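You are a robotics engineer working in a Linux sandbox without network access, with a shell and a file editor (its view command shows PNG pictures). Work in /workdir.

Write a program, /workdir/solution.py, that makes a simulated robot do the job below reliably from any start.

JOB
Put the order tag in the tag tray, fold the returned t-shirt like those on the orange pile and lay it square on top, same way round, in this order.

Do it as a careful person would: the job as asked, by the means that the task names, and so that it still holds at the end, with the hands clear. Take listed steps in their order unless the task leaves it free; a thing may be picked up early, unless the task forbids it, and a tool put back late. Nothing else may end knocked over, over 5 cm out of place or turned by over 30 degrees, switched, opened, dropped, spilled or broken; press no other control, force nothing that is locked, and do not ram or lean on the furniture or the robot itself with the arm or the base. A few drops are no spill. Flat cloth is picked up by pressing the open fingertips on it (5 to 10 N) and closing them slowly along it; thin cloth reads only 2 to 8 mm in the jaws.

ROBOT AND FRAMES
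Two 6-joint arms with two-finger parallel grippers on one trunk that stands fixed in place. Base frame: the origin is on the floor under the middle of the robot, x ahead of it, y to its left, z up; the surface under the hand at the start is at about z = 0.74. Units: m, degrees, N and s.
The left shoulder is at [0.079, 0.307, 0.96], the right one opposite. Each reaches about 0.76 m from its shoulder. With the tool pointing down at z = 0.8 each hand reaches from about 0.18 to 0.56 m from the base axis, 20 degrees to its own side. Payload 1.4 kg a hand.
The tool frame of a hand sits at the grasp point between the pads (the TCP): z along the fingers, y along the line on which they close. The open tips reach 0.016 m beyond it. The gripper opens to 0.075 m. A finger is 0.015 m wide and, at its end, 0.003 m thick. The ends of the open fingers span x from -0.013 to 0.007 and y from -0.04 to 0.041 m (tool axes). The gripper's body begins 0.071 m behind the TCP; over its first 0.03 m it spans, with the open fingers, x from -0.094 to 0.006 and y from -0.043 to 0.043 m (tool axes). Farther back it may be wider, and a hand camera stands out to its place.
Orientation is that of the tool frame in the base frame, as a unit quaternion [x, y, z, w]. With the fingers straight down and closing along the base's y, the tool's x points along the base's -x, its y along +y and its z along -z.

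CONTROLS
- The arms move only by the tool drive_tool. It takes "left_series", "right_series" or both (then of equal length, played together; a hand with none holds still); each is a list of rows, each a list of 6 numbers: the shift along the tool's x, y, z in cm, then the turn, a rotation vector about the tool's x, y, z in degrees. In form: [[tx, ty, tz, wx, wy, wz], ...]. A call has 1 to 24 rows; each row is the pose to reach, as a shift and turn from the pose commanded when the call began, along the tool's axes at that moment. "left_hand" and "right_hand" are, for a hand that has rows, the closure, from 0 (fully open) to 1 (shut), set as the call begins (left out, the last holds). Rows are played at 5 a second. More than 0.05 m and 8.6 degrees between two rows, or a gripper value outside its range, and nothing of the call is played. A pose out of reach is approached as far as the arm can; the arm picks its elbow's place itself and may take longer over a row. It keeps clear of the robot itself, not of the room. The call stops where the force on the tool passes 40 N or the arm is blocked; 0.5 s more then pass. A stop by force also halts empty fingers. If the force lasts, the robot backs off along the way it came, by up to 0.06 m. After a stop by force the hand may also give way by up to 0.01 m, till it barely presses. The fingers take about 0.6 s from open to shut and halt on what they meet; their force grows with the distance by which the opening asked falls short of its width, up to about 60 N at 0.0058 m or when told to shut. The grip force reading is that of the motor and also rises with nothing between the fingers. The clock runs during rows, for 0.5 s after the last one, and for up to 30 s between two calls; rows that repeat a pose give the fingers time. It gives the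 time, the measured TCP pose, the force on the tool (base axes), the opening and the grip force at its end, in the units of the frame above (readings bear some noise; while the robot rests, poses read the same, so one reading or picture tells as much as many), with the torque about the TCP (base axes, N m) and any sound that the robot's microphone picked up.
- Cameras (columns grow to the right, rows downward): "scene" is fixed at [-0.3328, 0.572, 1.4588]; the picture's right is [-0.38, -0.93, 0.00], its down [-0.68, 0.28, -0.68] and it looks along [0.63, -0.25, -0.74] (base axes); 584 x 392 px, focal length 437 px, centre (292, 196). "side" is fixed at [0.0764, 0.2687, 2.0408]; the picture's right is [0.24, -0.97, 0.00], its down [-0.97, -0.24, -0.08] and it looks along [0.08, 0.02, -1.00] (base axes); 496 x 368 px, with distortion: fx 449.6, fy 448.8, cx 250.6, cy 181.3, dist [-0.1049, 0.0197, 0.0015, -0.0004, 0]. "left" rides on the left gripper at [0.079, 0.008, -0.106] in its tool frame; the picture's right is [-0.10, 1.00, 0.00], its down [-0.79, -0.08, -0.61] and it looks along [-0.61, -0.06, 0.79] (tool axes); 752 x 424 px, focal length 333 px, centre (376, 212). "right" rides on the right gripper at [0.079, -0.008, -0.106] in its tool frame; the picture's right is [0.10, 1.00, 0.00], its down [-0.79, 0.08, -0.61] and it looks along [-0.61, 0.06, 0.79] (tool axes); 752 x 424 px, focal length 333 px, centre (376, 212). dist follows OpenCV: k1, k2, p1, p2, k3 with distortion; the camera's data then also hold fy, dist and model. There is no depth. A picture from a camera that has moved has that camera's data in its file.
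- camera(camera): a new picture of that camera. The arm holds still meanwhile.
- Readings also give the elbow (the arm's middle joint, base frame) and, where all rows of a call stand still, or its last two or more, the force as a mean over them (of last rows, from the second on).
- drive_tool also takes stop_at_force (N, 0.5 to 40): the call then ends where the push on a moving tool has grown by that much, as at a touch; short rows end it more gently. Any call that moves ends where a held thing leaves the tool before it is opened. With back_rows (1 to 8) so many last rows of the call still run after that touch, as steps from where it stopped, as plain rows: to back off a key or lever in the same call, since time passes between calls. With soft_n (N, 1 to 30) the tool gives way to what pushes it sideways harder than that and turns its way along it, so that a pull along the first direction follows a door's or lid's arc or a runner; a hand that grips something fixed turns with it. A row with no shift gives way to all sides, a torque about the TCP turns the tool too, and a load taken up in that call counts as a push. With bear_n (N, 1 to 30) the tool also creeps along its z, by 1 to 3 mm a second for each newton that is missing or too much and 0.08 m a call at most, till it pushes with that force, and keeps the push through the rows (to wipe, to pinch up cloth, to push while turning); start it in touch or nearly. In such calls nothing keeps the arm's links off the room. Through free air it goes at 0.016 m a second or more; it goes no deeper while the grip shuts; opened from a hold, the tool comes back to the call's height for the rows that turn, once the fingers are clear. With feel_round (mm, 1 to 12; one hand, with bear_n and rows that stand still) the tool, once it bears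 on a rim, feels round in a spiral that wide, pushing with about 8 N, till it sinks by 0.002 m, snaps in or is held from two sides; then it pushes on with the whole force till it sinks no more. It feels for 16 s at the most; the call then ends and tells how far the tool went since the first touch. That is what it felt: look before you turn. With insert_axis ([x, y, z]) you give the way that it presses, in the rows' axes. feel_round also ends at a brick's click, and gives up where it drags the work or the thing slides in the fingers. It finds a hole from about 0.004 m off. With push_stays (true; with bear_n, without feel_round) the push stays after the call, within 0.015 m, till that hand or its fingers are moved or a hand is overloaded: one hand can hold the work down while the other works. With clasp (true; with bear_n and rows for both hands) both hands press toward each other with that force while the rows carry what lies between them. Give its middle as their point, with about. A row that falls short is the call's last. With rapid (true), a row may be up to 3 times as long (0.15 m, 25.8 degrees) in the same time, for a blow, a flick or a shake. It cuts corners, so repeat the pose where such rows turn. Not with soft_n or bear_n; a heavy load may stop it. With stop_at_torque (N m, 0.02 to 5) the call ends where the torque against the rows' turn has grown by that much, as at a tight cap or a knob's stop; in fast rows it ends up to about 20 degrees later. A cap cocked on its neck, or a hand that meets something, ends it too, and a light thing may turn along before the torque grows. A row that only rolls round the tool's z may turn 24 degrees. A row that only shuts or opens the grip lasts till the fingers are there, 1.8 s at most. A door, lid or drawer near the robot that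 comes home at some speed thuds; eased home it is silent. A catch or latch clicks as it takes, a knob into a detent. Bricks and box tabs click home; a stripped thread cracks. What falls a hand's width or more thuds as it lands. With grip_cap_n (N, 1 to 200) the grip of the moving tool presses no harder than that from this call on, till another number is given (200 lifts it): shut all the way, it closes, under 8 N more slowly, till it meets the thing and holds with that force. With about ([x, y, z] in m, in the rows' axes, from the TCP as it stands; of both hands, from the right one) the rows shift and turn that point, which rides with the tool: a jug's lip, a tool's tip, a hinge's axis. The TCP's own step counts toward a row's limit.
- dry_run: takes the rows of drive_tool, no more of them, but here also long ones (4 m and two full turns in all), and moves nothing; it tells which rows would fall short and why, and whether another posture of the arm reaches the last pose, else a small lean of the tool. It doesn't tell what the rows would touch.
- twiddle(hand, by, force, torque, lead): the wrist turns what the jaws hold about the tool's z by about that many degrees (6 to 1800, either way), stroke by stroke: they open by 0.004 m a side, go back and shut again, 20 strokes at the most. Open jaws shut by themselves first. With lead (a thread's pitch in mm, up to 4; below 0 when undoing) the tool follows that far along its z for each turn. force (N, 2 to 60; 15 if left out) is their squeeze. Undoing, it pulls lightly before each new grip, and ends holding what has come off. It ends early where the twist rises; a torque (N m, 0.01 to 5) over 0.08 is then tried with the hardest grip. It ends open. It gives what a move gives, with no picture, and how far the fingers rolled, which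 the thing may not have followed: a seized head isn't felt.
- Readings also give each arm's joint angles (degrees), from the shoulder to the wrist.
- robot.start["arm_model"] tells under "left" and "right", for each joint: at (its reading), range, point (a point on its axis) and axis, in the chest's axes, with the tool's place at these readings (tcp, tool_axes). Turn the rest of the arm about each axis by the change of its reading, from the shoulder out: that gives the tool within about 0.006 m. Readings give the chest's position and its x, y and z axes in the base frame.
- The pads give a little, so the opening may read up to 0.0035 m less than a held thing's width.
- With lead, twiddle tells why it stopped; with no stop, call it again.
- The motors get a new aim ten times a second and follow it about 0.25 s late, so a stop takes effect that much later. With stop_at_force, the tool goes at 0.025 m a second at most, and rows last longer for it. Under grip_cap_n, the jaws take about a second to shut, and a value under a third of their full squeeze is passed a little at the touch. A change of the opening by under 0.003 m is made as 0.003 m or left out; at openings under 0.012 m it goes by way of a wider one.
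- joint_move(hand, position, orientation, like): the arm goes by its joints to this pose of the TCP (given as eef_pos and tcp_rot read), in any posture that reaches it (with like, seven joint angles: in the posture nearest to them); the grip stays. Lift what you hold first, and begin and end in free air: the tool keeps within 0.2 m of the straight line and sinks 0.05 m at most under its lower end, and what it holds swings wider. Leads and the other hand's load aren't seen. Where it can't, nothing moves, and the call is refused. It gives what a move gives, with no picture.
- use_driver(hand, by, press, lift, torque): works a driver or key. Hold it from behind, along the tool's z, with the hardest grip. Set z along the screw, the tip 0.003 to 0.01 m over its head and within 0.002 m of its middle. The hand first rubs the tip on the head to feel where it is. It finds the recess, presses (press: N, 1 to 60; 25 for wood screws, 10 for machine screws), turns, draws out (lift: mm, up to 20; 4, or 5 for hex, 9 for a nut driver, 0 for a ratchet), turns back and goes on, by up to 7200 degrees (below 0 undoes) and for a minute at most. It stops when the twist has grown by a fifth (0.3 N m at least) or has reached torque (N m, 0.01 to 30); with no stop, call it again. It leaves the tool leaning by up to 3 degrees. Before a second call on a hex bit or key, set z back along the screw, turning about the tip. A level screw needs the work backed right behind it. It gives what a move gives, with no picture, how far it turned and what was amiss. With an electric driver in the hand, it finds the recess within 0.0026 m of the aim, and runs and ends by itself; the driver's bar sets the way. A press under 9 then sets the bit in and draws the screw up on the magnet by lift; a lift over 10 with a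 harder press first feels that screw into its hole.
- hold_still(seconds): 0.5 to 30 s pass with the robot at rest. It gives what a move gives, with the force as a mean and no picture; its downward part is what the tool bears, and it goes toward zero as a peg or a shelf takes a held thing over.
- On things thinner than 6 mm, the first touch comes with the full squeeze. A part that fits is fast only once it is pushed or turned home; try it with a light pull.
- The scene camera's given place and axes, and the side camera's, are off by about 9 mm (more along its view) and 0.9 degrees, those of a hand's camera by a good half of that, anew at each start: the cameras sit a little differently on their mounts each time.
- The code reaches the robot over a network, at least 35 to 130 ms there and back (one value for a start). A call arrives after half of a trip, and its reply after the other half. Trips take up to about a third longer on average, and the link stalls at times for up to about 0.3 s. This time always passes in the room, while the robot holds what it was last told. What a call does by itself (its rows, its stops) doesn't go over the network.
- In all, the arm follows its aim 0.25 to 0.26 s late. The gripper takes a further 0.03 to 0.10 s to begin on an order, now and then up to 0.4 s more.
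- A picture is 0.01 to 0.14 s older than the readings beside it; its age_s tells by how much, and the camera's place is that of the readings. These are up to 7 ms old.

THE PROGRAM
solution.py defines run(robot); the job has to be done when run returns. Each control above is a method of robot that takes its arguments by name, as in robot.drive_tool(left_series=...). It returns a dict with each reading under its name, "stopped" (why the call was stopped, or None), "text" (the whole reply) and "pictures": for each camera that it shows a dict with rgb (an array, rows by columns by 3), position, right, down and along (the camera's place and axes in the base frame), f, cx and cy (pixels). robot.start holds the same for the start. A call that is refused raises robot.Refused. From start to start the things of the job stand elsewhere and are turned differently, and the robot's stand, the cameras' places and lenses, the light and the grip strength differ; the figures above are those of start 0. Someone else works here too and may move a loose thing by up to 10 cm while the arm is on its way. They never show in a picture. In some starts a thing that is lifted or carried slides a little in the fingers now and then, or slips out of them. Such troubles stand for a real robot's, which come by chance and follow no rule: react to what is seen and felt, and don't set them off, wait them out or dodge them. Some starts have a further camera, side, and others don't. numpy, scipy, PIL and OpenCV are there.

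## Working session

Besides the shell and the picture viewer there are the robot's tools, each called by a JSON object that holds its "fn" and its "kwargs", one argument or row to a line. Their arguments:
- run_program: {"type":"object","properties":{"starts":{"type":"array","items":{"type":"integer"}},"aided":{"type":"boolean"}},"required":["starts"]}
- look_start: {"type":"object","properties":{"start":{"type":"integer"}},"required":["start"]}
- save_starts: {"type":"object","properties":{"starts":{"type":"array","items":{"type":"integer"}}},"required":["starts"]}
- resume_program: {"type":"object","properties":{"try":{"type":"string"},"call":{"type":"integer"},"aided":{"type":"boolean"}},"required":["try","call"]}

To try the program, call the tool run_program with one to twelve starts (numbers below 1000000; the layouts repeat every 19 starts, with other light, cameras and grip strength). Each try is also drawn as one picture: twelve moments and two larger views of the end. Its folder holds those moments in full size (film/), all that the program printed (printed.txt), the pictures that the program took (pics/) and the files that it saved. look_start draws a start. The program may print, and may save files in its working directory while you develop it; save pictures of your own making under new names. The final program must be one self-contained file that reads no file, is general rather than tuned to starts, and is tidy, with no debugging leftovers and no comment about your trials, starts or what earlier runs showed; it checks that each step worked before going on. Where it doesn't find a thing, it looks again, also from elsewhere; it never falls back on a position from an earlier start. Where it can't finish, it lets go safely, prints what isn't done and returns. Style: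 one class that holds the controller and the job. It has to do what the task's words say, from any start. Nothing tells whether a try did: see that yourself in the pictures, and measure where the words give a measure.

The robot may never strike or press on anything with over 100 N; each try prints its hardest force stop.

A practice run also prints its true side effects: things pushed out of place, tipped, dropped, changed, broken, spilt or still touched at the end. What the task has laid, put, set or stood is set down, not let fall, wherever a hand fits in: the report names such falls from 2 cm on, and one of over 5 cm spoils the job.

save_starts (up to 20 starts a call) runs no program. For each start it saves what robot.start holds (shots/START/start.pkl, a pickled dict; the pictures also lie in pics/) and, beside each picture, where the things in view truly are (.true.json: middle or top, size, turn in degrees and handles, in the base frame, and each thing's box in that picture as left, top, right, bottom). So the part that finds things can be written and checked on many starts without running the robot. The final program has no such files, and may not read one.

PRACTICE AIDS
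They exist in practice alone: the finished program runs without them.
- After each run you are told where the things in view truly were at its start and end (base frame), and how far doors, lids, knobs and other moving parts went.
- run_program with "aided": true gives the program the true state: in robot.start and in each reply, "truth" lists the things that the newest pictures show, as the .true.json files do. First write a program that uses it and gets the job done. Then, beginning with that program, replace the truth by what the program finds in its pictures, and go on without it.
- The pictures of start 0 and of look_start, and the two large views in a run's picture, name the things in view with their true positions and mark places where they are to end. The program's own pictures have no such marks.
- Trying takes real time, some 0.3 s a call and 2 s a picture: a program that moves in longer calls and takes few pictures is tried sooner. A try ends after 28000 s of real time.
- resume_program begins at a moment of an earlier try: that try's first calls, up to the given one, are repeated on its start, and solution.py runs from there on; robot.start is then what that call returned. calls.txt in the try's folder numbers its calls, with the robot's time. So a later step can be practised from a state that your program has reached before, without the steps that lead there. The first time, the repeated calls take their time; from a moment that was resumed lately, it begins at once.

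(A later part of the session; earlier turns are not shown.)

```bash
cd /workdir && cat src/c_tag.py && sed -n 1,260p src/d_cloth.py
```

```text
    def nearer_hand(self, place):
        return min(HANDS, key=lambda hand: self.radius(hand, place[:2]))

    def look_for(self, thing):
        """Find a thing afresh, where it was last seen or else all round; the pictures that show it."""
        if thing in self.places:
            place = self.places[thing]
            hand = self.nearer_hand(place)
            views = [self.peek(hand, self.lookout(hand, place, swing, 0.14, 0.26, -2 * swing)) for swing in (-10, 10)]
            if self.locate(views, thing):
                return views
        views = []
        for hand, side in zip(HANDS, (1, -1)):
            views += [self.peek(hand, self.raised(hand, side * azimuth, radius, 0.3))
                      for azimuth, radius in ((-50, 0.2), (-20, 0.33), (10, 0.2), (40, 0.33), (80, 0.2))]
            self.rest([hand])
        views += [self.shoot(camera) for camera in self.fixed_cameras]
        if not self.locate(views, thing):
            raise RuntimeError(f'the {thing} is not to be seen')
        return views

    # ------------------------------------------------------------------- the tag

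    def grip_width(self, hand):
        return self.reading[hand + '_grip_width']

    def correct(self, hand, pose):
        """A pose shifted to make up for how far the hand now trails its command."""
        miss = self.aimed(hand)[0] - self.actual(hand)[0]
        return pose[0] + np.clip(miss, -0.008, 0.008), pose[1]

    def tag_grasp(self, hands):
        """The hand and pose that take the tag most squarely, across its width if possible."""
        tag, options = self.places['tag'], []
        for hand, quarter in itertools.product(hands, range(4)):
            heading = tag[2] + 90 * quarter
            pose = self.level_stance(hand, self.point(tag, 0.02), [heading])
            if pose is None:
                continue
            fingers = tag[:2] + np.outer([-0.042, 0.042], self.direction(heading + 90))
            cramped = max(0, 0.012 - min(self.outside(box, fingers).min() for box in self.obstacles()))
            cost = (self.angle_between(pose[1], self.attitude(heading)) + 40 * (quarter % 2) + 5000 * cramped
                    + 0.1 * abs(self.wrap(heading - self.azimuth(hand, tag)))
                    + 500 * max(0, self.radius(hand, self.places['tray'][:2]) - 0.55))
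            options.append((cost, hand, pose))
        if not options:
            raise RuntimeError('the tag is out of reach')
        return min(options, key=lambda option: option[0])[1:]

    def pick_tag(self):
        """The hand that now holds the tag, or None."""
        hand = self.tag_grasp(HANDS)[0]
        for _ in range(4):
            before = self.places['tag']
            position, axes = self.tag_grasp([hand])[1]
            self.travel(hand, self.lean(hand, position + 0.06 * UP, axes), 0.1, FULL_OPENING, 0.235)
            if not self.locate([self.shoot(hand)], 'tag'):
                return None
            after = self.places['tag']
            if np.linalg.norm(after[:2] - before[:2]) < 0.012 and abs(self.wrap(after[2] - before[2], 180)) < 8:
                break
        position = self.point(self.places['tag'], 0.02)
        self.move({hand: [(position + 0.035 * UP, axes)]}, 0.1)
        if self.move({hand: [self.correct(hand, (position, axes))]}, 0.08):
            self.set_jaws([hand], 0.0, grip_cap_n=25)
        self.holding[hand] = 0.03 < self.grip_width(hand) < 0.068
        if self.holding[hand]:
            return hand
        self.set_jaws([hand], FULL_OPENING)
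        return None

    def tray_stance(self, hand, grasp):
        """A pose that sets the tag down in the tray, leaning as nearly as possible as in the grasp."""
        tray, options = self.places['tray'], []
        inward = -self.direction(self.azimuth(hand, tray))
        for shift, turn in itertools.product((0.0, 0.018), range(-90, 91, 15)):
            axes = self.turn(2, self.azimuth(hand, tray) + turn - self.bearing(grasp[:, 1]) + 90) @ grasp
            pose = self.lean(hand, self.point(tray[:2] + shift * inward, 0.026), axes)
            if pose is not None:
                lean = self.angle_between(axes, pose[1])
                options.append((lean + 100 * shift + 0.02 * abs(turn),
                                (pose[0] + 0.02 * np.sin(np.radians(lean)) * UP, pose[1])))
        if not options:
            raise RuntimeError('the tray is out of reach')
        return min(options, key=lambda option: option[0])[1]

    def carry_tag(self, hand):
        grasp, width = self.aimed(hand)[1], self.grip_width(hand)
        for _ in range(4):
            before = self.places['tray']
            position, axes = self.tray_stance(hand, grasp)
            above = self.lean(hand, self.point(position, 0.075), axes)
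            if not self.move({hand: self.way_over(hand, above, 0.075)}, 0.15) or self.grip_width(hand) < 0.02:
                break
            if not self.locate([self.shoot(camera) for camera in (hand, *self.fixed_cameras)], 'tray'):
                self.places['tray'] = before
            if np.linalg.norm(self.places['tray'][:2] - before[:2]) < 0.015:
                self.move({hand: [self.correct(hand, (position, axes))]}, 0.08)
                break
        self.holding[hand] = False
        self.set_jaws([hand], min(FULL_OPENING, width + 0.014))
        position, axes = self.aimed(hand)
        self.move({hand: [self.lean(hand, self.point(position, 0.1), axes)]}, 0.15)

    def put_tag_in_tray(self):
        for _ in range(6):
            self.look_for('tray')
            self.look_for('tag')
            if self.outside(self.box_of('tray'), self.places['tag']) < -0.02:
                return
            hand = self.pick_tag()
            if hand:
                self.carry_tag(hand)
                self.places['tag'] = self.places['tray']
        raise RuntimeError('the tag is not in the tray')

    # -------------------------------------------------------- seeing the t-shirt

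    def clearance(self, points, things=('tray', 'pile')):
        """How far points are from things."""
        return np.minimum.reduce([np.ones(np.shape(points)[:-1]), *(self.outside(box, points) for box in self.obstacles(things))])

    def room(self, points, things=('tray', 'pile')):
        """How far points are from the table's edge and from things."""
        return np.minimum(-self.outside(self.table, points), self.clearance(points, things))

    def chart(self, views, height=0.005):
        """The t-shirt from above: cells that some picture shows as cloth and none as table."""
        grid = self.grid((-0.1, -0.9), (1.0, 0.8), CELL)
        seen = []
        for view in views:
            labels = view['labels'].copy()
            for thing in ('tray', 'pile'):
                corners = self.solid(thing, self.places[thing])
                corners[:, :2] += 0.12 * (corners[:, :2] - self.places[thing][:2])
                pixels = self.pixels_of(view, corners)
                if np.abs(pixels).max() < 5000:
                    hidden = cv2.fillConvexPoly(np.zeros_like(labels), cv2.convexHull(pixels.astype(np.int32)), 1)
                    labels[(hidden > 0) & (labels != TABLE)] = OTHER
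            seen.append(self.sample(view, labels, grid, height))
        seen = np.array(seen)
        cloth = ((seen == CLOTH) | (seen == PRINT)).any(axis=0) & ~(seen == TABLE).any(axis=0)
        cloth = self.morph(cloth & (self.outside(self.table, grid) < 0.002), cv2.MORPH_OPEN, 3)
        outlines = self.outlines(self.morph(cloth, cv2.MORPH_CLOSE, 5))
        if not outlines or max(map(cv2.contourArea, outlines)) * CELL ** 2 < 0.003:
            return None
        outline = max(outlines, key=cv2.contourArea)
        mask = cv2.fillPoly(np.zeros(cloth.shape, np.uint8), [outline], 1) > 0
        printed = self.morph(mask, cv2.MORPH_ERODE, 3) & ((seen == PRINT).sum(axis=0) > 0.5 * (seen == CLOTH).sum(axis=0))
        return {'grid': grid, 'mask': mask, 'points': grid[mask], 'print': grid[printed], 'views': views,
                'outline': grid[outline[:, 1], outline[:, 0]], 'middle': grid[mask].mean(axis=0),
                'area': mask.sum() * CELL ** 2, 'height': height}

    def watch(self, middle, height=0.005):
        """Look at the t-shirt, thought to lie round a place, from several sides."""
        for attempt in range(3):
            views = []
            for hand in HANDS:
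                if self.radius(hand, middle) < 0.75 or attempt:
                    for swing, distance in ((-12, 0.36), (12, 0.2)) if hand == 'left' else ((12, 0.36), (-12, 0.2)):
                        views.append(self.peek(hand, self.lookout(hand, middle, swing * (1 + 2 * attempt), distance)))
                self.rest([hand])
            shirt = self.chart(views + [self.shoot(camera) for camera in self.fixed_cameras], height)
            if shirt and (attempt or np.linalg.norm(shirt['middle'] - middle) < 0.2):
                return shirt
            middle = shirt['middle'] if shirt else middle
        raise RuntimeError('the t-shirt is not to be seen')

    @staticmethod
    def tip(shirt, spot):
        """A point of the outline, with the way into the cloth and the share of cloth round it."""
        near = shirt['points'][np.linalg.norm(shirt['points'] - spot, axis=1) < 0.04]
        inward = near.mean(axis=0) - spot
        return {'at': spot, 'inward': inward / np.linalg.norm(inward), 'cover': len(near) * CELL ** 2 / (np.pi * 0.04 ** 2)}

    def tips(self, shirt):
        """The corners of the outline, sharpest first."""
        found = []
        for tip in sorted((self.tip(shirt, spot) for spot in shirt['outline'][::2]), key=lambda tip: tip['cover']):
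            if tip['cover'] < 0.4 and all(np.linalg.norm(tip['at'] - other['at']) > 0.06 for other in found):
                found.append(tip)
        return found

    def edge_near(self, shirt, spot):
        """The point of the cloth's edge that is nearest to a spot, and the way into the cloth there."""
        outline = shirt['outline']
        index = np.linalg.norm(outline - spot, axis=1).argmin()
        piece = outline[np.arange(index - 6, index + 7) % len(outline)]
        middle = piece.mean(axis=0)
        along, inward = np.linalg.svd(piece - middle)[2]
        near = shirt['points'][np.linalg.norm(shirt['points'] - middle, axis=1) < 0.02]
        return middle + along * (along @ (outline[index] - middle)), inward * np.sign(inward @ (near.mean(axis=0) - middle))

    @staticmethod
    def beyond(polygon, points):
        """How far points lie outside a polygon; negative within it."""
        edges = np.roll(polygon, -1, axis=0) - polygon
        spans = np.asarray(points)[..., None, :] - polygon
        shares = np.clip((spans * edges).sum(axis=-1) / (edges ** 2).sum(axis=-1), 0, 1)
        distances = np.linalg.norm(spans - shares[..., None] * edges, axis=-1).min(axis=-1)
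        angles = np.degrees(np.arctan2(spans[..., 1], spans[..., 0]))
        winding = ShirtFolder.wrap(np.roll(angles, -1, axis=-1) - angles).sum(axis=-1)
        return np.where(np.abs(winding) > 180, -distances, distances)

    def fit(self, shirt, polygon, place):
        """The place (x, y, turn), near a given one, at which a pattern's outline best agrees with the cloth's."""
        outline = self.thinned(shirt['outline'], 250)
        terms = [(np.arange(3), lambda place: 1000 * self.beyond(polygon, self.to_local(place, outline)), 0.05)]
        return self.adjust(place, np.array([0.02, 0.02, 5]), terms, np.geomspace(15, 5, 6))

    @staticmethod
    def sun_on(shirt):
        """Where the print is, if most of it shows; else None."""
        return np.median(shirt['print'], axis=0) if len(shirt['print']) * CELL ** 2 > 0.002 else None

    def recognise(self, shirt):
        """The place of the hem's middle and the way to the collar, for cloth that lies more or less open."""
        step, centre = 4 * CELL, np.array([0.21, 0.0])
        window = self.grid((-0.4, -0.4), (0.405, 0.405), step) + centre
        body = self.beyond(BODY, window) / step
        whole = np.minimum(self.beyond(SHIRT, window) / step, body)
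        # Cloth counts for a place within the pattern and against it outside, most of all near the hem's edges.
        worth = np.select([whole > 0, body > 0, window[..., 0] > 0.25], [np.maximum(0.5 - 0.8 * whole, -2), 0.6, 0.7], 1.0)
        worth = (worth - 2 * body * np.exp(-body ** 2 / 4) * (window[..., 0] < 0.18)).astype(np.float32)
        cloth = cv2.resize(shirt['mask'].astype(np.float32), None, fx=0.25, fy=0.25, interpolation=cv2.INTER_AREA)
        spots, sun = shirt['grid'][0, 0] + step * (self.grid((0, 0), cloth.shape, 1) + 0.375), self.sun_on(shirt)
        best = (-np.inf, None)
        for turn in range(0, 360, 6):
            turned = cv2.warpAffine(worth, cv2.getRotationMatrix2D((40, 40), turn, 1), worth.shape,
                                    borderMode=cv2.BORDER_REPLICATE)
            score = cv2.filter2D(cloth, -1, turned, borderType=cv2.BORDER_CONSTANT)
            if sun is not None:
                misses = np.linalg.norm(spots + self.to_base((0, 0, turn), SHIRT_SUN - centre) - sun, axis=-1)
                score = score + 150 / (1 + (misses / 0.03) ** 2)
            if score.max() > best[0]:
                best = score.max(), np.r_[self.to_base((*spots.reshape(-1, 2)[score.argmax()], turn), -centre), turn]
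        return best[1]

    def corners(self, shirt, place):
        """The tips that stand for the hem's ends and the sleeves, in turn round the cloth, each with a cost for doubt."""
        local, found = self.to_local(place, shirt['outline']), []
        for side, part in ((-1, 'hem'), (-1, 'sleeve'), (1, 'sleeve'), (1, 'hem')):
            corner, outward, slack = ((0.0, 0.155), (-1.0, 1.0), 0.025) if part == 'hem' else ((0.31, 0.21), (0.3, 1.0), 0.045)
            index = (local * [1, side] @ outward).argmax()
            doubt = max(0.0, np.linalg.norm(local[index] * [1, side] - corner) / slack - 1)
            found.append({**self.tip(shirt, shirt['outline'][index]), 'part': part, 'doubt': 0.6 * doubt})
        return found

    def realign(self, hand, shirt, spot):
        """How far from its charted place a hand's camera, close by, sees the cloth's edge round a spot."""
        view = self.shoot(hand)
        table = self.morph(self.morph(view['labels'] == TABLE, cv2.MORPH_OPEN, 3), cv2.MORPH_DILATE, 11)
        edge = np.vstack(self.outlines(self.morph(view['labels'] == CLOTH, cv2.MORPH_OPEN, 5)) + [np.zeros((0, 2), int)])
        points = self.on_plane(view, self.rays_of(view, edge[table[edge[:, 1], edge[:, 0]]]), shirt['height'])
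        points = self.thinned(points[np.linalg.norm(points - spot, axis=1) < 0.1], 80)
        if len(points) < 20:
            return np.zeros(2)
        outline = shirt['outline'][::3]
        terms = [(np.arange(2), lambda shift: 1000 * self.beyond(outline, points - shift), 2 / len(points))]
        return self.adjust(np.zeros(2), np.full(2, 0.004), terms, np.geomspace(25, 5, 6))

    # ------------------------------------------------------------ handling cloth

    def pinch_margin(self, hand, points, things=('tray', 'pile')):
        """Roughly how far within a hand's reach for a pinch the points lie."""
        radius = self.radius(hand, points)
        return np.minimum.reduce([PINCH_REACH - radius, radius - 0.18, self.outside(MOUNTING_PLATE, points) - 0.075,
                                  -self.outside(self.table, points) - 0.01, self.clearance(points, things) - 0.045])

    def pinch_choices(self, hand, spot, heading):
        """All poses with level fingertips at a spot, best first, each with a cost for leaning and for its heading."""
        if self.room(spot, ['pile']) < 0.008 or self.clearance(spot, ['tray']) < 0.04:
            return []
        azimuth, choices = self.azimuth(hand, spot), []
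        for swing, tilt in itertools.product(range(-105, 106, 15), range(-28, 45, 8)):
            axes = self.attitude(azimuth + swing, tilt)
            pose = self.point(spot, 0) - FINGER_TIP * axes[:, 2], axes
            if all(self.reaches(hand, pose[0] + rise * UP, axes) for rise in (-0.004, 0.04)):
                choices.append((abs(self.wrap(azimuth + swing - heading, 180)) + abs(tilt) + 0.1 * abs(swing), pose))
        return sorted(choices, key=lambda choice: choice[0])

    def best_ways(self, choices):
        """Of each hand's ways, given with their costs, the cheapest that leave the arms room; or None."""
        if not all(choices.values()):
            return None
        if len(choices) == 1:
            return {hand: min(choice, key=lambda option: option[0])[1] for hand, choice in choices.items()}
        left, right = (np.array([[self.balls(hand, pose) for pose in way] for _, way in choices[hand]]) for hand in HANDS)
        gaps = np.array([(np.linalg.norm(balls[:, :, None, :3] - right[:, :, None, :, :3], axis=-1)
                          - balls[:, :, None, 3] - right[:, :, None, :, 3]).min(axis=(1, 2, 3)) for balls in left])
        costs = np.add.outer(*([cost for cost, _ in choices[hand]] for hand in HANDS))
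        best = np.unravel_index((costs - 4000 * np.minimum(gaps, 0.04) + 1e4 * (gaps < ARMS_GAP)).argmin(), gaps.shape)
        return {hand: choices[hand][index][1] for hand, index in zip(HANDS, best)} if gaps[best] >= ARMS_GAP else None

    def holding_at(self, hand, tip, axes):
        """The pose with the fingertips at a point that differs least from these axes, or None."""
        for twist in (0, -12, 12, -24, 24, -36, 36, -50, 50):
            pose = tip - FINGER_TIP * axes[:, 2], self.turn(2, twist) @ axes
            for _ in range(2):
                pose = pose and self.lean(hand, tip - FINGER_TIP * pose[1][:, 2], pose[1])
            if pose:
                return pose
        return None

    def plan_hold(self, tips, turns, heading):
        """Ways that pinch at each hand's first point and lead the tips through the others, turned as asked; or None."""
        choices = {}
        for hand, points in tips.items():
            choices[hand] = []
            for cost, first in self.pinch_choices(hand, points[0][:2], heading)[:40]:
                way, strain = [first], []
                for tip, turn in zip(points[1:], turns[1:]):
                    way.append(self.holding_at(hand, tip, turn @ first[1]))
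                    if way[-1] is None or self.angle_between(way[-1][1], way[-2][1]) > 75:
                        break
                    strain.append(self.angle_between(way[-1][1], turn @ first[1]))
                else:
                    choices[hand].append((cost + np.mean(strain) + strain[-1], way))
        return self.best_ways(choices)

    def shifted(self, hand, pose, shift):
        """A pose moved by a level shift, and leaned if it then has to."""
        return self.lean(hand, pose[0] + np.r_[shift, 0], pose[1]) or pose

    def hover(self, poses, opening):
        """Take empty hands to poses near each other, one after the other."""
        if len(poses) == 1:
            self.travel(*next(iter(poses.items())), 0.1, opening)
            return
        second = max(poses, key=lambda hand: self.gap_on_way(hand, self.way_over(hand, poses[hand], 0.1),
                                                             poses[self.other(hand)]))
        self.travel(self.other(second), poses[self.other(second)], 0.1, opening)
        self.travel(second, poses[second], 0.1, opening, make_way=False)

    def close_on_cloth(self, aims, force):
        """Come down on the cloth, bear on it and shut the fingers."""
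        self.move({hand: [(position + 0.014 * UP, axes)] for hand, (position, axes) in aims.items()}, 0.12)
        self.move({hand: [self.correct(hand, (position + 0.005 * UP, axes))] for hand, (position, axes) in aims.items()}, 0.1)
        self.holding.update(dict.fromkeys(aims, True))
        light = list(aims)
        for _ in range(4):
            self.move({hand: [self.aimed(hand)] * 3 for hand in light}, bear_n=force)
            light = [hand for hand in light if self.reading[hand + '_wrist_force'][2] < 4]
            if not light:
                break
        self.set_jaws(aims, 0.0, bear_n=force, grip_cap_n=60)

    def pinch(self, poses, shirt, opening=0.04):
        """Pinch the cloth at a pose for each hand; the corrections of the aims, or None if one got none."""
        self.hover({hand: self.lean(hand, position + 0.05 * UP, axes) for hand, (position, axes) in poses.items()}, opening)
        shifts = {hand: self.realign(hand, shirt, position[:2]) for hand, (position, _) in poses.items()}
        if max(map(np.linalg.norm, shifts.values())) > 0.035:
            return None
        for attempt in range(3):
            aims = {}
            for hand, (position, axes) in poses.items():
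                inward = shirt['middle'] - position[:2]
                # Leaning fingers slide forward as they bear down, so they start a little short.
                aims[hand] = self.shifted(hand, (position, axes), shifts[hand] - 0.018 * axes[:2, 2]
                                          + 0.005 * attempt * inward / np.linalg.norm(inward))
            self.close_on_cloth(aims, 6 + attempt)
            poses = {hand: pose for hand, pose in poses.items() if not self.has_cloth(hand)}
            if not poses:
                return shifts
            self.move({hand: [(aims[hand][0] + 0.025 * UP, aims[hand][1])] for hand in poses}, 0.12)
            self.set_jaws(poses, opening + 0.008 * (attempt + 1))
        return None

    def has_cloth(self, hand):
        return self.grip_width(hand) > 0.0008

    def let_go(self, hands, stroke=None, opening=0.025):
        """Open the fingers, stroke the pinched end flat if asked to, and draw them up out of the cloth."""
        self.set_jaws(hands, opening)
        if stroke:
```

```bash
cd /workdir && sed -n 261,505p src/d_cloth.py && cat src/e_fold.py
```

```text
            self.move(stroke, 0.1)
        self.holding.update(dict.fromkeys(hands, False))
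        self.raise_hands(hands, 0.07)

    def set_down(self):
        """Lower whatever the hands hold, hanging cloth on a free part of the table, and let go."""
        full = [hand for hand in HANDS if self.holding[hand] and self.has_cloth(hand)]
        hands = [hand for hand in full if self.aimed(hand)[0][2] > TABLE_Z + 0.16]
        if hands:
            self.part_arms()
        if len(hands) == 2:
            end = self.plan_lay(0.3, 0.2, 0.15)
            self.lay_out(min(self.hands_apart(), 0.45), end, 0.2)
        elif hands:
            hand = hands[0]
            self.let_go([self.other(hand)])
            self.travel(self.other(hand), self.rest_pose(self.other(hand)), 0.2, make_way=False)
            self.trail(hand, [])
        else:
            for hand in full:
                position, axes = self.aimed(hand)
                self.move({hand: [(self.point(position, min(position[2] - TABLE_Z, 0.025)), axes)]}, 0.1, stop_at_force=10)
        if any(self.holding.values()):
            self.let_go([hand for hand in HANDS if self.holding[hand]], opening=0.06)

    def pair(self, middle, facing, width, height):
        """Poses of both hands side by side, on a line across the direction that they face."""
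        poses = {}
        for hand, side in zip(HANDS, (0.5, -0.5)):
            spot = np.asarray(middle) + side * width * self.direction(facing + 90)
            roll = np.clip(0.7 * self.wrap(facing - self.azimuth(hand, spot)), -50, 50)
            poses[hand] = self.stance(hand, self.point(spot, height), roll)
        return poses

    def move_pair(self, steps, **options):
        poses = [pose for pose in (self.pair(*step) for step in steps) if all(pose.values())]
        return bool(poses) and self.move({hand: [pose[hand] for pose in poses] for hand in HANDS}, **options)

    # ----------------------------------------------------------------- spreading

    def hands_apart(self):
        return np.linalg.norm(self.actual('left')[0] - self.actual('right')[0])

    def hanging_place(self):
        """Where the hands hold the cloth up: ahead of the robot, well over the table."""
        spots = np.c_[np.full(41, 0.44), np.linspace(-0.2, 0.2, 41)]
        return spots[(np.minimum(self.room(spots), 0.16) - 0.1 * np.abs(spots[:, 1])).argmax()]

    def plan_lift(self, poses, centre):
        """Waypoints that raise two pinches and turn them square to the robot without the arms' meeting; or None."""
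        left, right = (poses[hand][0][:2] for hand in HANDS)
        middle, facing = (left + right) / 2, self.wrap(self.bearing(left - right) - 90)
        width, high, best = max(0.22, np.linalg.norm(left - right) - 0.02), self.hanging_place(), (ARMS_GAP, None)
        for turns, heights in (((0.8, 0.45), (0.22, 0.38)), ((0.6, 0.25), (0.14, 0.3)), ((0.55, 0.1), (0.07, 0.15))):
            steps = [self.pair((middle + centre) / 2, turns[0] * facing, width, heights[0]),
                     self.pair((centre + high) / 2, turns[1] * facing, width, heights[1]),
                     self.pair(high, 0.0, width, HANG_HEIGHT)]
            ways = {hand: [(position, axes), self.lean(hand, position + 0.04 * UP, axes),
                           *(step[hand] for step in steps if all(step.values()))] for hand, (position, axes) in poses.items()}
            gap = all(steps[-1].values()) and min(self.least_gap(ways), 0.04)
            if gap > best[0]:
                best = gap, {hand: way[1:] for hand, way in ways.items()}
        return best[1]

    def lift_and_stretch(self, ways):
        """Raise both pinches, part them till the cloth is taut and shake it; the taut width, or None if it slipped."""
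        high, width = self.hanging_place(), np.linalg.norm(ways['left'][-1][0] - ways['right'][-1][0])
        if not self.move(ways):
            return None
        while width - self.hands_apart() < 0.015:
            width += 0.035
            if width > 0.6 or not self.move_pair([(high, 0.0, width, HANG_HEIGHT)]):
                return None
        width = self.hands_apart() - 0.012
        shaken = self.move_pair([(high, 0.0, width, HANG_HEIGHT - dip) for dip in (0, 0.09, 0, 0.09, 0, 0)], speed=0.6)
        return width if shaken and all(map(self.has_cloth, HANDS)) else None

    def best_lay(self, facings, rate):
        """The best rating of a lay and its end (x, y, facing); rate gets a function from the lay's frame to the base's."""
        ends = self.grid((0.1, -0.5), (0.72, 0.5), 0.01).reshape(-1, 2)
        scores = np.array([rate(lambda ahead, across: ends + self.to_base((0, 0, facing), (ahead, across)), facing)
                           - 1e-4 * abs(facing) for facing in facings])
        facing, end = np.unravel_index(scores.argmax(), scores.shape)
        return scores.max(), np.array([*ends[end], facings[facing]])

    def plan_lay(self, width, depth, margin=0.03, hem=None):
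        """Where the hands end that lay cloth ahead of them, or behind them, so that its far tips can be pinched next;
        or the hem's ends, if the hem hangs from a hand."""
        def rate(at, facing):
            room = np.minimum.reduce([self.room(at(ahead, across)) for ahead in np.linspace(0, depth, 5)
                                      for across in np.linspace(-1, 1, 7) * (0.02 + (width + ahead / depth * (0.33 - width)) / 2)])
            reach = np.minimum.reduce([part for hand, side in SIDES.items() for part in (
                self.pinch_margin(hand, at(0, side * width / 2), ()) + 0.02,
                -self.outside(self.table, at(0, side * width / 2)) - margin,
                HIGH_REACH - self.radius(hand, at(depth, side * width / 2)))])
            if hem is None:
                wanted = [(hand, depth - 0.02, side * 0.135) for hand, side in SIDES.items()]
            else:
                across = SIDES[hem] * (width / 2 - 0.01)
                wanted = [(hem, max(depth - 0.04, 0), across), (self.other(hem), min(depth + 0.04, 0), across)]
            onward = np.minimum(*(self.pinch_margin(hand, at(ahead, across)) for hand, ahead, across in wanted))
            return (np.minimum(room, 0.03) + 3 * np.minimum(reach, 0.0) + 0.5 * np.minimum(onward, 0.04)
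                    + 1.5 * np.minimum(onward, 0.01) + 5e-4 * min(SIDES.get(hem, 0) * facing, 30))
        return self.best_lay(np.arange(-60.0, 61.0, 7.5), rate)[1]

    def plan_final_lay(self, things=('tray', 'pile')):
        """A rating of the best lay for folding, by the hem and with the collar towards the robot, and its end."""
        def rate(at, _):
            def least(measure, alongs, acrosses):
                return np.minimum.reduce([measure(at(-along, across)) for along in alongs for across in acrosses])

            def inside(points):
                return -self.outside(self.table, points)
            body = least(lambda points: self.clearance(points, things), np.linspace(-0.02, 0.38, 6), np.linspace(-0.157, 0.157, 5))
            sleeves = least(lambda points: self.room(points, things), (0.23, 0.31), (-0.22, 0.22))
            lying = np.minimum(least(inside, (0, 0.38), (-0.09, 0.09)) - 0.015, least(inside, (0.32,), (0,)) - 0.07)
            near = least(lambda points: self.outside(MOUNTING_PLATE, points) - 0.05, (0.41,), (-0.075, 0.075))
            far = np.minimum.reduce([reach - self.radius(hand, at(along, side * across)) for hand, side in SIDES.items()
                                     for reach, along, across in ((PINCH_REACH, -0.005, 0.146), (0.68, 0.015, 0.06),
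                                                                  (PINCH_REACH, -0.38, 0.075))])
            return (np.minimum(body - 0.045, 0) + 0.3 * np.minimum(sleeves - 0.02, 0) + np.minimum(lying, 0)
                    + 2 * np.minimum(near, 0) + 2 * np.minimum(far, 0)
                    + 0.15 * np.minimum(far, 0.03) + 0.1 * np.minimum(np.minimum(near, lying), 0.04))
        return self.best_lay(np.arange(-45.0, 46.0, 5.0), rate)

    @staticmethod
    def descent(run, length):
        """Distances from the end and heights by which a hand lays down cloth that hangs from it."""
        return [(run, length + 0.02), *np.linspace((run - 0.012, min(run, length) - 0.01), (0.025, 0.028), 6), (0.0, 0.02)]

    def lay_out(self, width, end, depth):
        """Lay the hanging cloth so that it ends ahead of the hands by a depth, or behind them if that is negative."""
        way, length = np.sign(depth) * self.direction(end[2]), abs(depth)
        run = max([run for run in np.arange(0.1, length + 0.02, 0.01)
                   if all(self.pair(end[:2] + (run + 0.01) * way, end[2], width, length + 0.02).values())], default=0.1)
        if not self.move_pair([(end[:2] + run * way, end[2], width, HANG_HEIGHT - 0.04)], speed=0.15):
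            return False
        self.call('hold_still', seconds=1.0)
        if not self.move_pair([(end[:2] + along * way, end[2], width, height) for along, height in self.descent(run, length)],
                              speed=0.18):
            return False
        self.let_go(HANDS, {hand: [self.shifted(hand, self.aimed(hand), -0.025 * way)] for hand in HANDS})
        return True

    def holds(self, shirt, place, tried):
        """Ways to hold the t-shirt by two tips, most promising first: the tips, the kind of hold and how to lay it."""
        options = [(4 - 3 * min(np.linalg.norm(left['at'] - right['at']), 0.3) + left['cover'] + right['cover'],
                    (left, right), 'any') for left, right in itertools.permutations(self.tips(shirt), 2)]
        corners = self.corners(shirt, place) if shirt['area'] > HEAP_AREA else []
        for index, step in itertools.product(range(len(corners)), (1, -1)):
            left, right = corners[index], corners[(index + step) % 4]
            # Taken clockwise, the side that lies on top hangs towards the robot.
            back_shows = (step == -1) == (self.sun_on(shirt) is None)
            kind = left['part'], right['part'], back_shows
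            options.append((LAYS_LEFT.get(kind, 1.15) + left['doubt'] + right['doubt'] + 0.4 * tried[kind], (left, right), kind))
        ranked = []
        for cost, (left, right), kind in options:
            across = self.wrap(self.bearing(left['at'] - right['at']) - 90)
            if abs(across) < 115 and np.linalg.norm(left['at'] - right['at']) > 0.16:
                ranked.append((cost + 0.3 * (across / 90) ** 2 + 0.15 * self.chance.random(), (left, right), across, kind))
        return [option[1:] for option in sorted(ranked, key=lambda option: option[0])]

    def plan_grasp(self, shirt, place, tried):
        """The best hold that the hands can take: its kind, the poses for pinching and the way up; or None."""
        for tips, across, kind in self.holds(shirt, place, tried):
            choices = {}
            for hand, tip in zip(HANDS, tips):
                spots = (tip['at'] + inset * tip['inward'] for inset in (0.022, 0.034, 0.046))
                choices[hand] = next(filter(None, (self.pinch_choices(hand, spot, 0.5 * across) for spot in spots)), [])
            ways = self.best_ways({hand: [(cost, [pose]) for cost, pose in choice] for hand, choice in choices.items()})
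            poses = ways and {hand: way[0] for hand, way in ways.items()}
            lift = poses and self.plan_lift(poses, shirt['middle'])
            if lift:
                return kind, poses, lift
        return None

    def trail(self, hand, way):
        """Lead the hand that holds the cloth along a way, then lay the cloth in a line where both can take its ends."""
        middles = self.grid((0.15, -0.5), (0.65, 0.5), 0.02).reshape(-1, 2)
        best = (-np.inf, None)
        for angle in np.arange(20.0, 161.0, 10.0):
            half = 0.2 * self.direction(angle)
            room = np.minimum.reduce([self.room(middles + share * half) for share in np.linspace(-1, 1, 9)]) - 0.08
            reach = np.minimum(self.pinch_margin('left', middles + half), self.pinch_margin('right', middles - half))
            score = np.minimum(room, 0.05) + 2 * np.minimum(reach, 0.08) - 1e-4 * abs(angle - 90) - 0.05 * np.abs(middles[:, 1])
            if score.max() > best[0]:
                best = score.max(), (middles[score.argmax()] - half, middles[score.argmax()] + half)
        start, end = best[1] if hand == 'left' else best[1][::-1]
        way = [*way, (start, 0.52), *((end + share * (start - end), 0.025 + 0.45 * share ** 0.9) for share in np.linspace(1, 0, 7))]
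        self.move({hand: [pose for pose in (self.stance(hand, self.point(*step)) for step in way) if pose]})
        self.let_go([hand])

    def fetch(self, shirt):
        """Lift the t-shirt with one hand, by a tip if one can be had, and lay it before both."""
        tips = [tip['at'] + 0.022 * tip['inward'] for tip in self.tips(shirt)]
        for spot in [*self.chance.permutation(tips), *self.chance.permutation(shirt['points'])[:100]]:
            hand = self.nearer_hand(spot)
            choices = self.pinch_margin(hand, spot) > 0 and self.pinch_choices(hand, spot, self.azimuth(hand, spot))
            if choices:
                if self.pinch({hand: choices[0][1]}, shirt):
                    self.trail(hand, [(spot, 0.07), ((spot + shirt['middle']) / 2, 0.25), (shirt['middle'], 0.45)])
                return
        raise RuntimeError('the t-shirt is out of reach')

    def lies_flat(self, shirt, place):
        """Whether the t-shirt lies face down with its collar towards the robot and its body spread out."""
        local = self.to_local(place, shirt['outline'])
        body = (local[:, 0] < 0.2) | (np.abs(local[:, 1]) < 0.1)
        return (np.percentile(np.abs(self.beyond(SHIRT, local[body])), 90) < 0.02 and shirt['area'] > 0.115
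                and abs(self.wrap(place[2])) > 120 and len(shirt['print']) * CELL ** 2 < 0.0008)

    def shake_out(self, shirt, place, tried):
        """Lift the t-shirt and lay it again, more open than it was; whether that was the lay for folding."""
        grasp = self.plan_grasp(shirt, place, tried)
        if grasp is None:
            self.fetch(shirt)
            return False
        kind, poses, lift = grasp
        tried[kind] += 1
        width = self.pinch(poses, shirt) and self.lift_and_stretch(lift)
        if not width:
            return False
        if kind == ('hem', 'hem', True) and width < 0.335:
            return self.lay_out(width, self.plan_final_lay()[1], -0.42)
        if kind != 'any' and kind[0] != kind[1] and 0.3 < width < 0.42:
            # Held by a side, it is laid face up, so that the hem's ends then come into the proper hands.
            depth = 0.34 if kind[2] else -0.34
            self.lay_out(width, self.plan_lay(width, depth, hem=HANDS[kind.index('hem')]), depth)
        else:
            depth, margin = (0.33, 0.03) if shirt['area'] > HEAP_AREA else (0.25, 0.12)
            self.lay_out(width, self.plan_lay(width, depth, margin), depth)
        return False

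    def spread(self, shirt):
        """Lay the t-shirt flat, face down, with its collar towards the robot; its chart and its place."""
        tried, place = collections.Counter(), self.recognise(shirt)
        for _ in range(MOST_LAYS):
            final = self.shake_out(shirt, place, tried)
            if any(self.holding.values()):
                self.set_down()
            shirt = self.watch(self.hanging_place())
            place = self.recognise(shirt)
            if final and self.lies_flat(shirt, self.fit(shirt, SHIRT, place)):
                return shirt, self.fit(shirt, SHIRT, place)
        raise RuntimeError('the t-shirt is not spread out')

    # ------------------------------------------------------------------- folding

    def plan_fold(self, spots, goals, onward, rest, arch):
        """Waypoints that turn the cloth over, in an arch from spots to goals, and end with a stroke onward; or None."""
        shares, lifts = np.array([0, 0.04, 0.2, 0.4, 0.6, 0.8, 1]), arch * np.array([0, 0.22, 0.66, 1, 1, 0.6, 0])
        for angle in (45, 20, 0):
            tips = {}
            for hand, spot in spots.items():
                run, low = goals[hand] - spot, rest + angle / 6000
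                tips[hand] = [self.point(spot + share * run, lift * np.linalg.norm(run) + share * low)
                              for share, lift in zip(shares, lifts)]
                tips[hand].append(self.point(goals[hand] + 0.03 * self.direction(onward), low))
            turns = [self.turn(2, onward) @ self.turn(1, share * angle) @ self.turn(2, -onward) for share in (*shares, 1)]
            ways = self.plan_hold(tips, turns, onward + 90)
            if ways:
                return ways
        return None

    def fold_over(self, ways, shirt, opening):
        """Pinch the cloth, turn it over, and stroke its end flat on letting go; whether it stayed in the fingers."""
        shifts = self.pinch({hand: way[0] for hand, way in ways.items()}, shirt, opening)
        if shifts:
            ways = {hand: [(position + np.r_[shifts[hand], 0], axes) for position, axes in way]
                    for hand, way in ways.items()}
        held = shifts and self.move({hand: way[1:-1] for hand, way in ways.items()}, 0.15)
        self.let_go(ways, held and {hand: way[-1:] for hand, way in ways.items()}, 0.02)
        return bool(held)

    def mirrored(self, shirt, place, side, along, crease):
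        """The spot to pinch on a side's edge, at a distance from the hem, and where it goes to fold on a crease."""
        local = self.to_local(place, shirt['outline'])
        near = local[np.abs(local[:, 0] - along) < 0.006]
        edge, inward = self.edge_near(shirt, self.to_base(place, near[(side * near[:, 1]).argmax()]))
        along, across = self.to_local(place, edge) * [1, side]
        return edge + 0.011 * inward, self.to_base(place, (along, side * (2 * crease - across + 0.014)))

    def flaps(self, shirt, place, side, crease):
        """The hem's end and the sleeve, as far as they stick out on a side: for each, the moves that would fold it in."""
        along, across = (self.to_local(place, shirt['points']) * [1, side]).T
        hem, found = np.percentile(along, 0.5), []
        if across[along < hem + 0.06].max() > crease + 0.022:
            found.append([self.mirrored(shirt, place, side, hem + inset, crease - 0.004) for inset in (0.025, 0.045, 0.07)])
        along, across = along[along > hem + 0.06], across[along > hem + 0.06]
        if across.max() > crease + 0.022:
            widest = along[across > across.max() - 0.03].mean()
            found.append([self.mirrored(shirt, place, side, max(widest - inset, hem + 0.03), crease) for inset in (0, 0.02, 0.04)])
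        return found

    def fold_flaps(self, shirt, flaps, onward):
        """Fold in a side's flaps, both at once if the hands reach them; False if they reach none."""
        choices = [dict(zip(hands, (move, flaps[1][0]))) for move in flaps[0] for hands in (HANDS, HANDS[::-1])
                   if len(flaps) == 2]
        choices += [{hand: move} for flap in flaps for move in flap
                    for hand in sorted(HANDS, key=lambda hand: self.radius(hand, move[0]))]
        for choice in choices:
            ways = self.plan_fold(*({hand: move[part] for hand, move in choice.items()} for part in (0, 1)),
                                  onward, 0.014, 0.42)
            if ways:
                self.fold_over(ways, shirt, 0.028)
                return True
        return False

    def fold_sides(self, shirt, place):
        """Fold in both sides till only a strip is left; its chart."""
        crease = FOLD_AT
        for side in (1, -1):
            for attempt in itertools.count():
                flaps = self.flaps(shirt, place, side, crease)
                if not flaps:
                    break
                if attempt == 4 or not self.fold_flaps(shirt, flaps, place[2] - 90 * side):
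                    raise RuntimeError('a side of the t-shirt is not folded in')
                shirt = self.watch(shirt['middle'])
            folded = np.percentile(side * self.to_local(place, shirt['points'])[:, 1], 98)
            crease = FOLD_AT + np.clip(FOLD_AT - folded, -0.008, 0.008)
        return shirt

    def corner_spots(self, shirt, place, inset, margin):
        """For each hand, a spot near its corner at the folded t-shirt's near end, to which a place's x axis points."""
        local, spots = self.to_local(place, shirt['points']), {}
        for hand, side in zip(HANDS, (-1, 1)):
            tail = local[local[:, 0] > np.percentile(local[:, 0], 99) - 0.06]
            across = side * (np.percentile(side * tail[:, 1], 97) - margin)
            along = local[np.abs(local[:, 1] - across) < 0.005, 0].max() - inset
            spots[hand] = self.to_base(place, (along, across))
        return spots

    def fold_half(self, shirt, place):
        """Bring the shoulders over to the hem with both hands; whether that was done."""
        for inset in (0.012, 0.025, 0.038):
            spots = self.corner_spots(shirt, place, inset, 0.016)
            goals = {hand: self.to_base(place, self.to_local(place, spot) * [1, 1.03] - [HALF_FOLD_RUN, 0])
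                     for hand, spot in spots.items()}
            ways = self.plan_fold(spots, goals, place[2] + 180, 0.025, 0.3)
            if ways:
                return self.fold_over(ways, shirt, 0.035)
        return False

    def fit_box(self, shirt, place, size):
        """The rectangle (x, y, turn, length, width) that agrees best with the folded t-shirt's outline."""
        outline = self.thinned(shirt['outline'], 250)
        terms = [(np.arange(5), lambda box: 1000 * self.outside(box, outline), 0.05)]
        return self.adjust([*shirt['middle'], place[2], *size[:2]], np.array([0.02, 0.02, 8, 0.03, 0.03]), terms,
                           np.geomspace(40, 6, 10))

    def is_neat(self, shirt, packet):
        """Whether the folded t-shirt is a rectangle of the pile's size."""
        return (np.abs(packet[3:5] - PACKET[:2]).max() < 0.035
                and np.percentile(self.outside(packet, shirt['outline']), 98) < 0.02)

    def fold(self, shirt, place):
        """Fold the spread t-shirt; its chart, and its rectangle with the collar towards x."""
        shirt = self.fold_sides(shirt, place)
        for _ in range(3):
            place = self.fit(shirt, STRIP, place)
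            if np.percentile(np.abs(self.beyond(STRIP, self.to_local(place, shirt['outline']))), 80) > 0.025:
                break
            self.fold_half(shirt, place)
            shirt = self.watch(self.to_base(place, (0.08, 0)), 0.012)
            packet = self.fit_box(shirt, (0, 0, self.wrap(place[2] + 180)), PACKET)
            if self.is_neat(shirt, packet):
                return shirt, packet
        raise RuntimeError('the t-shirt is not folded neatly')
```

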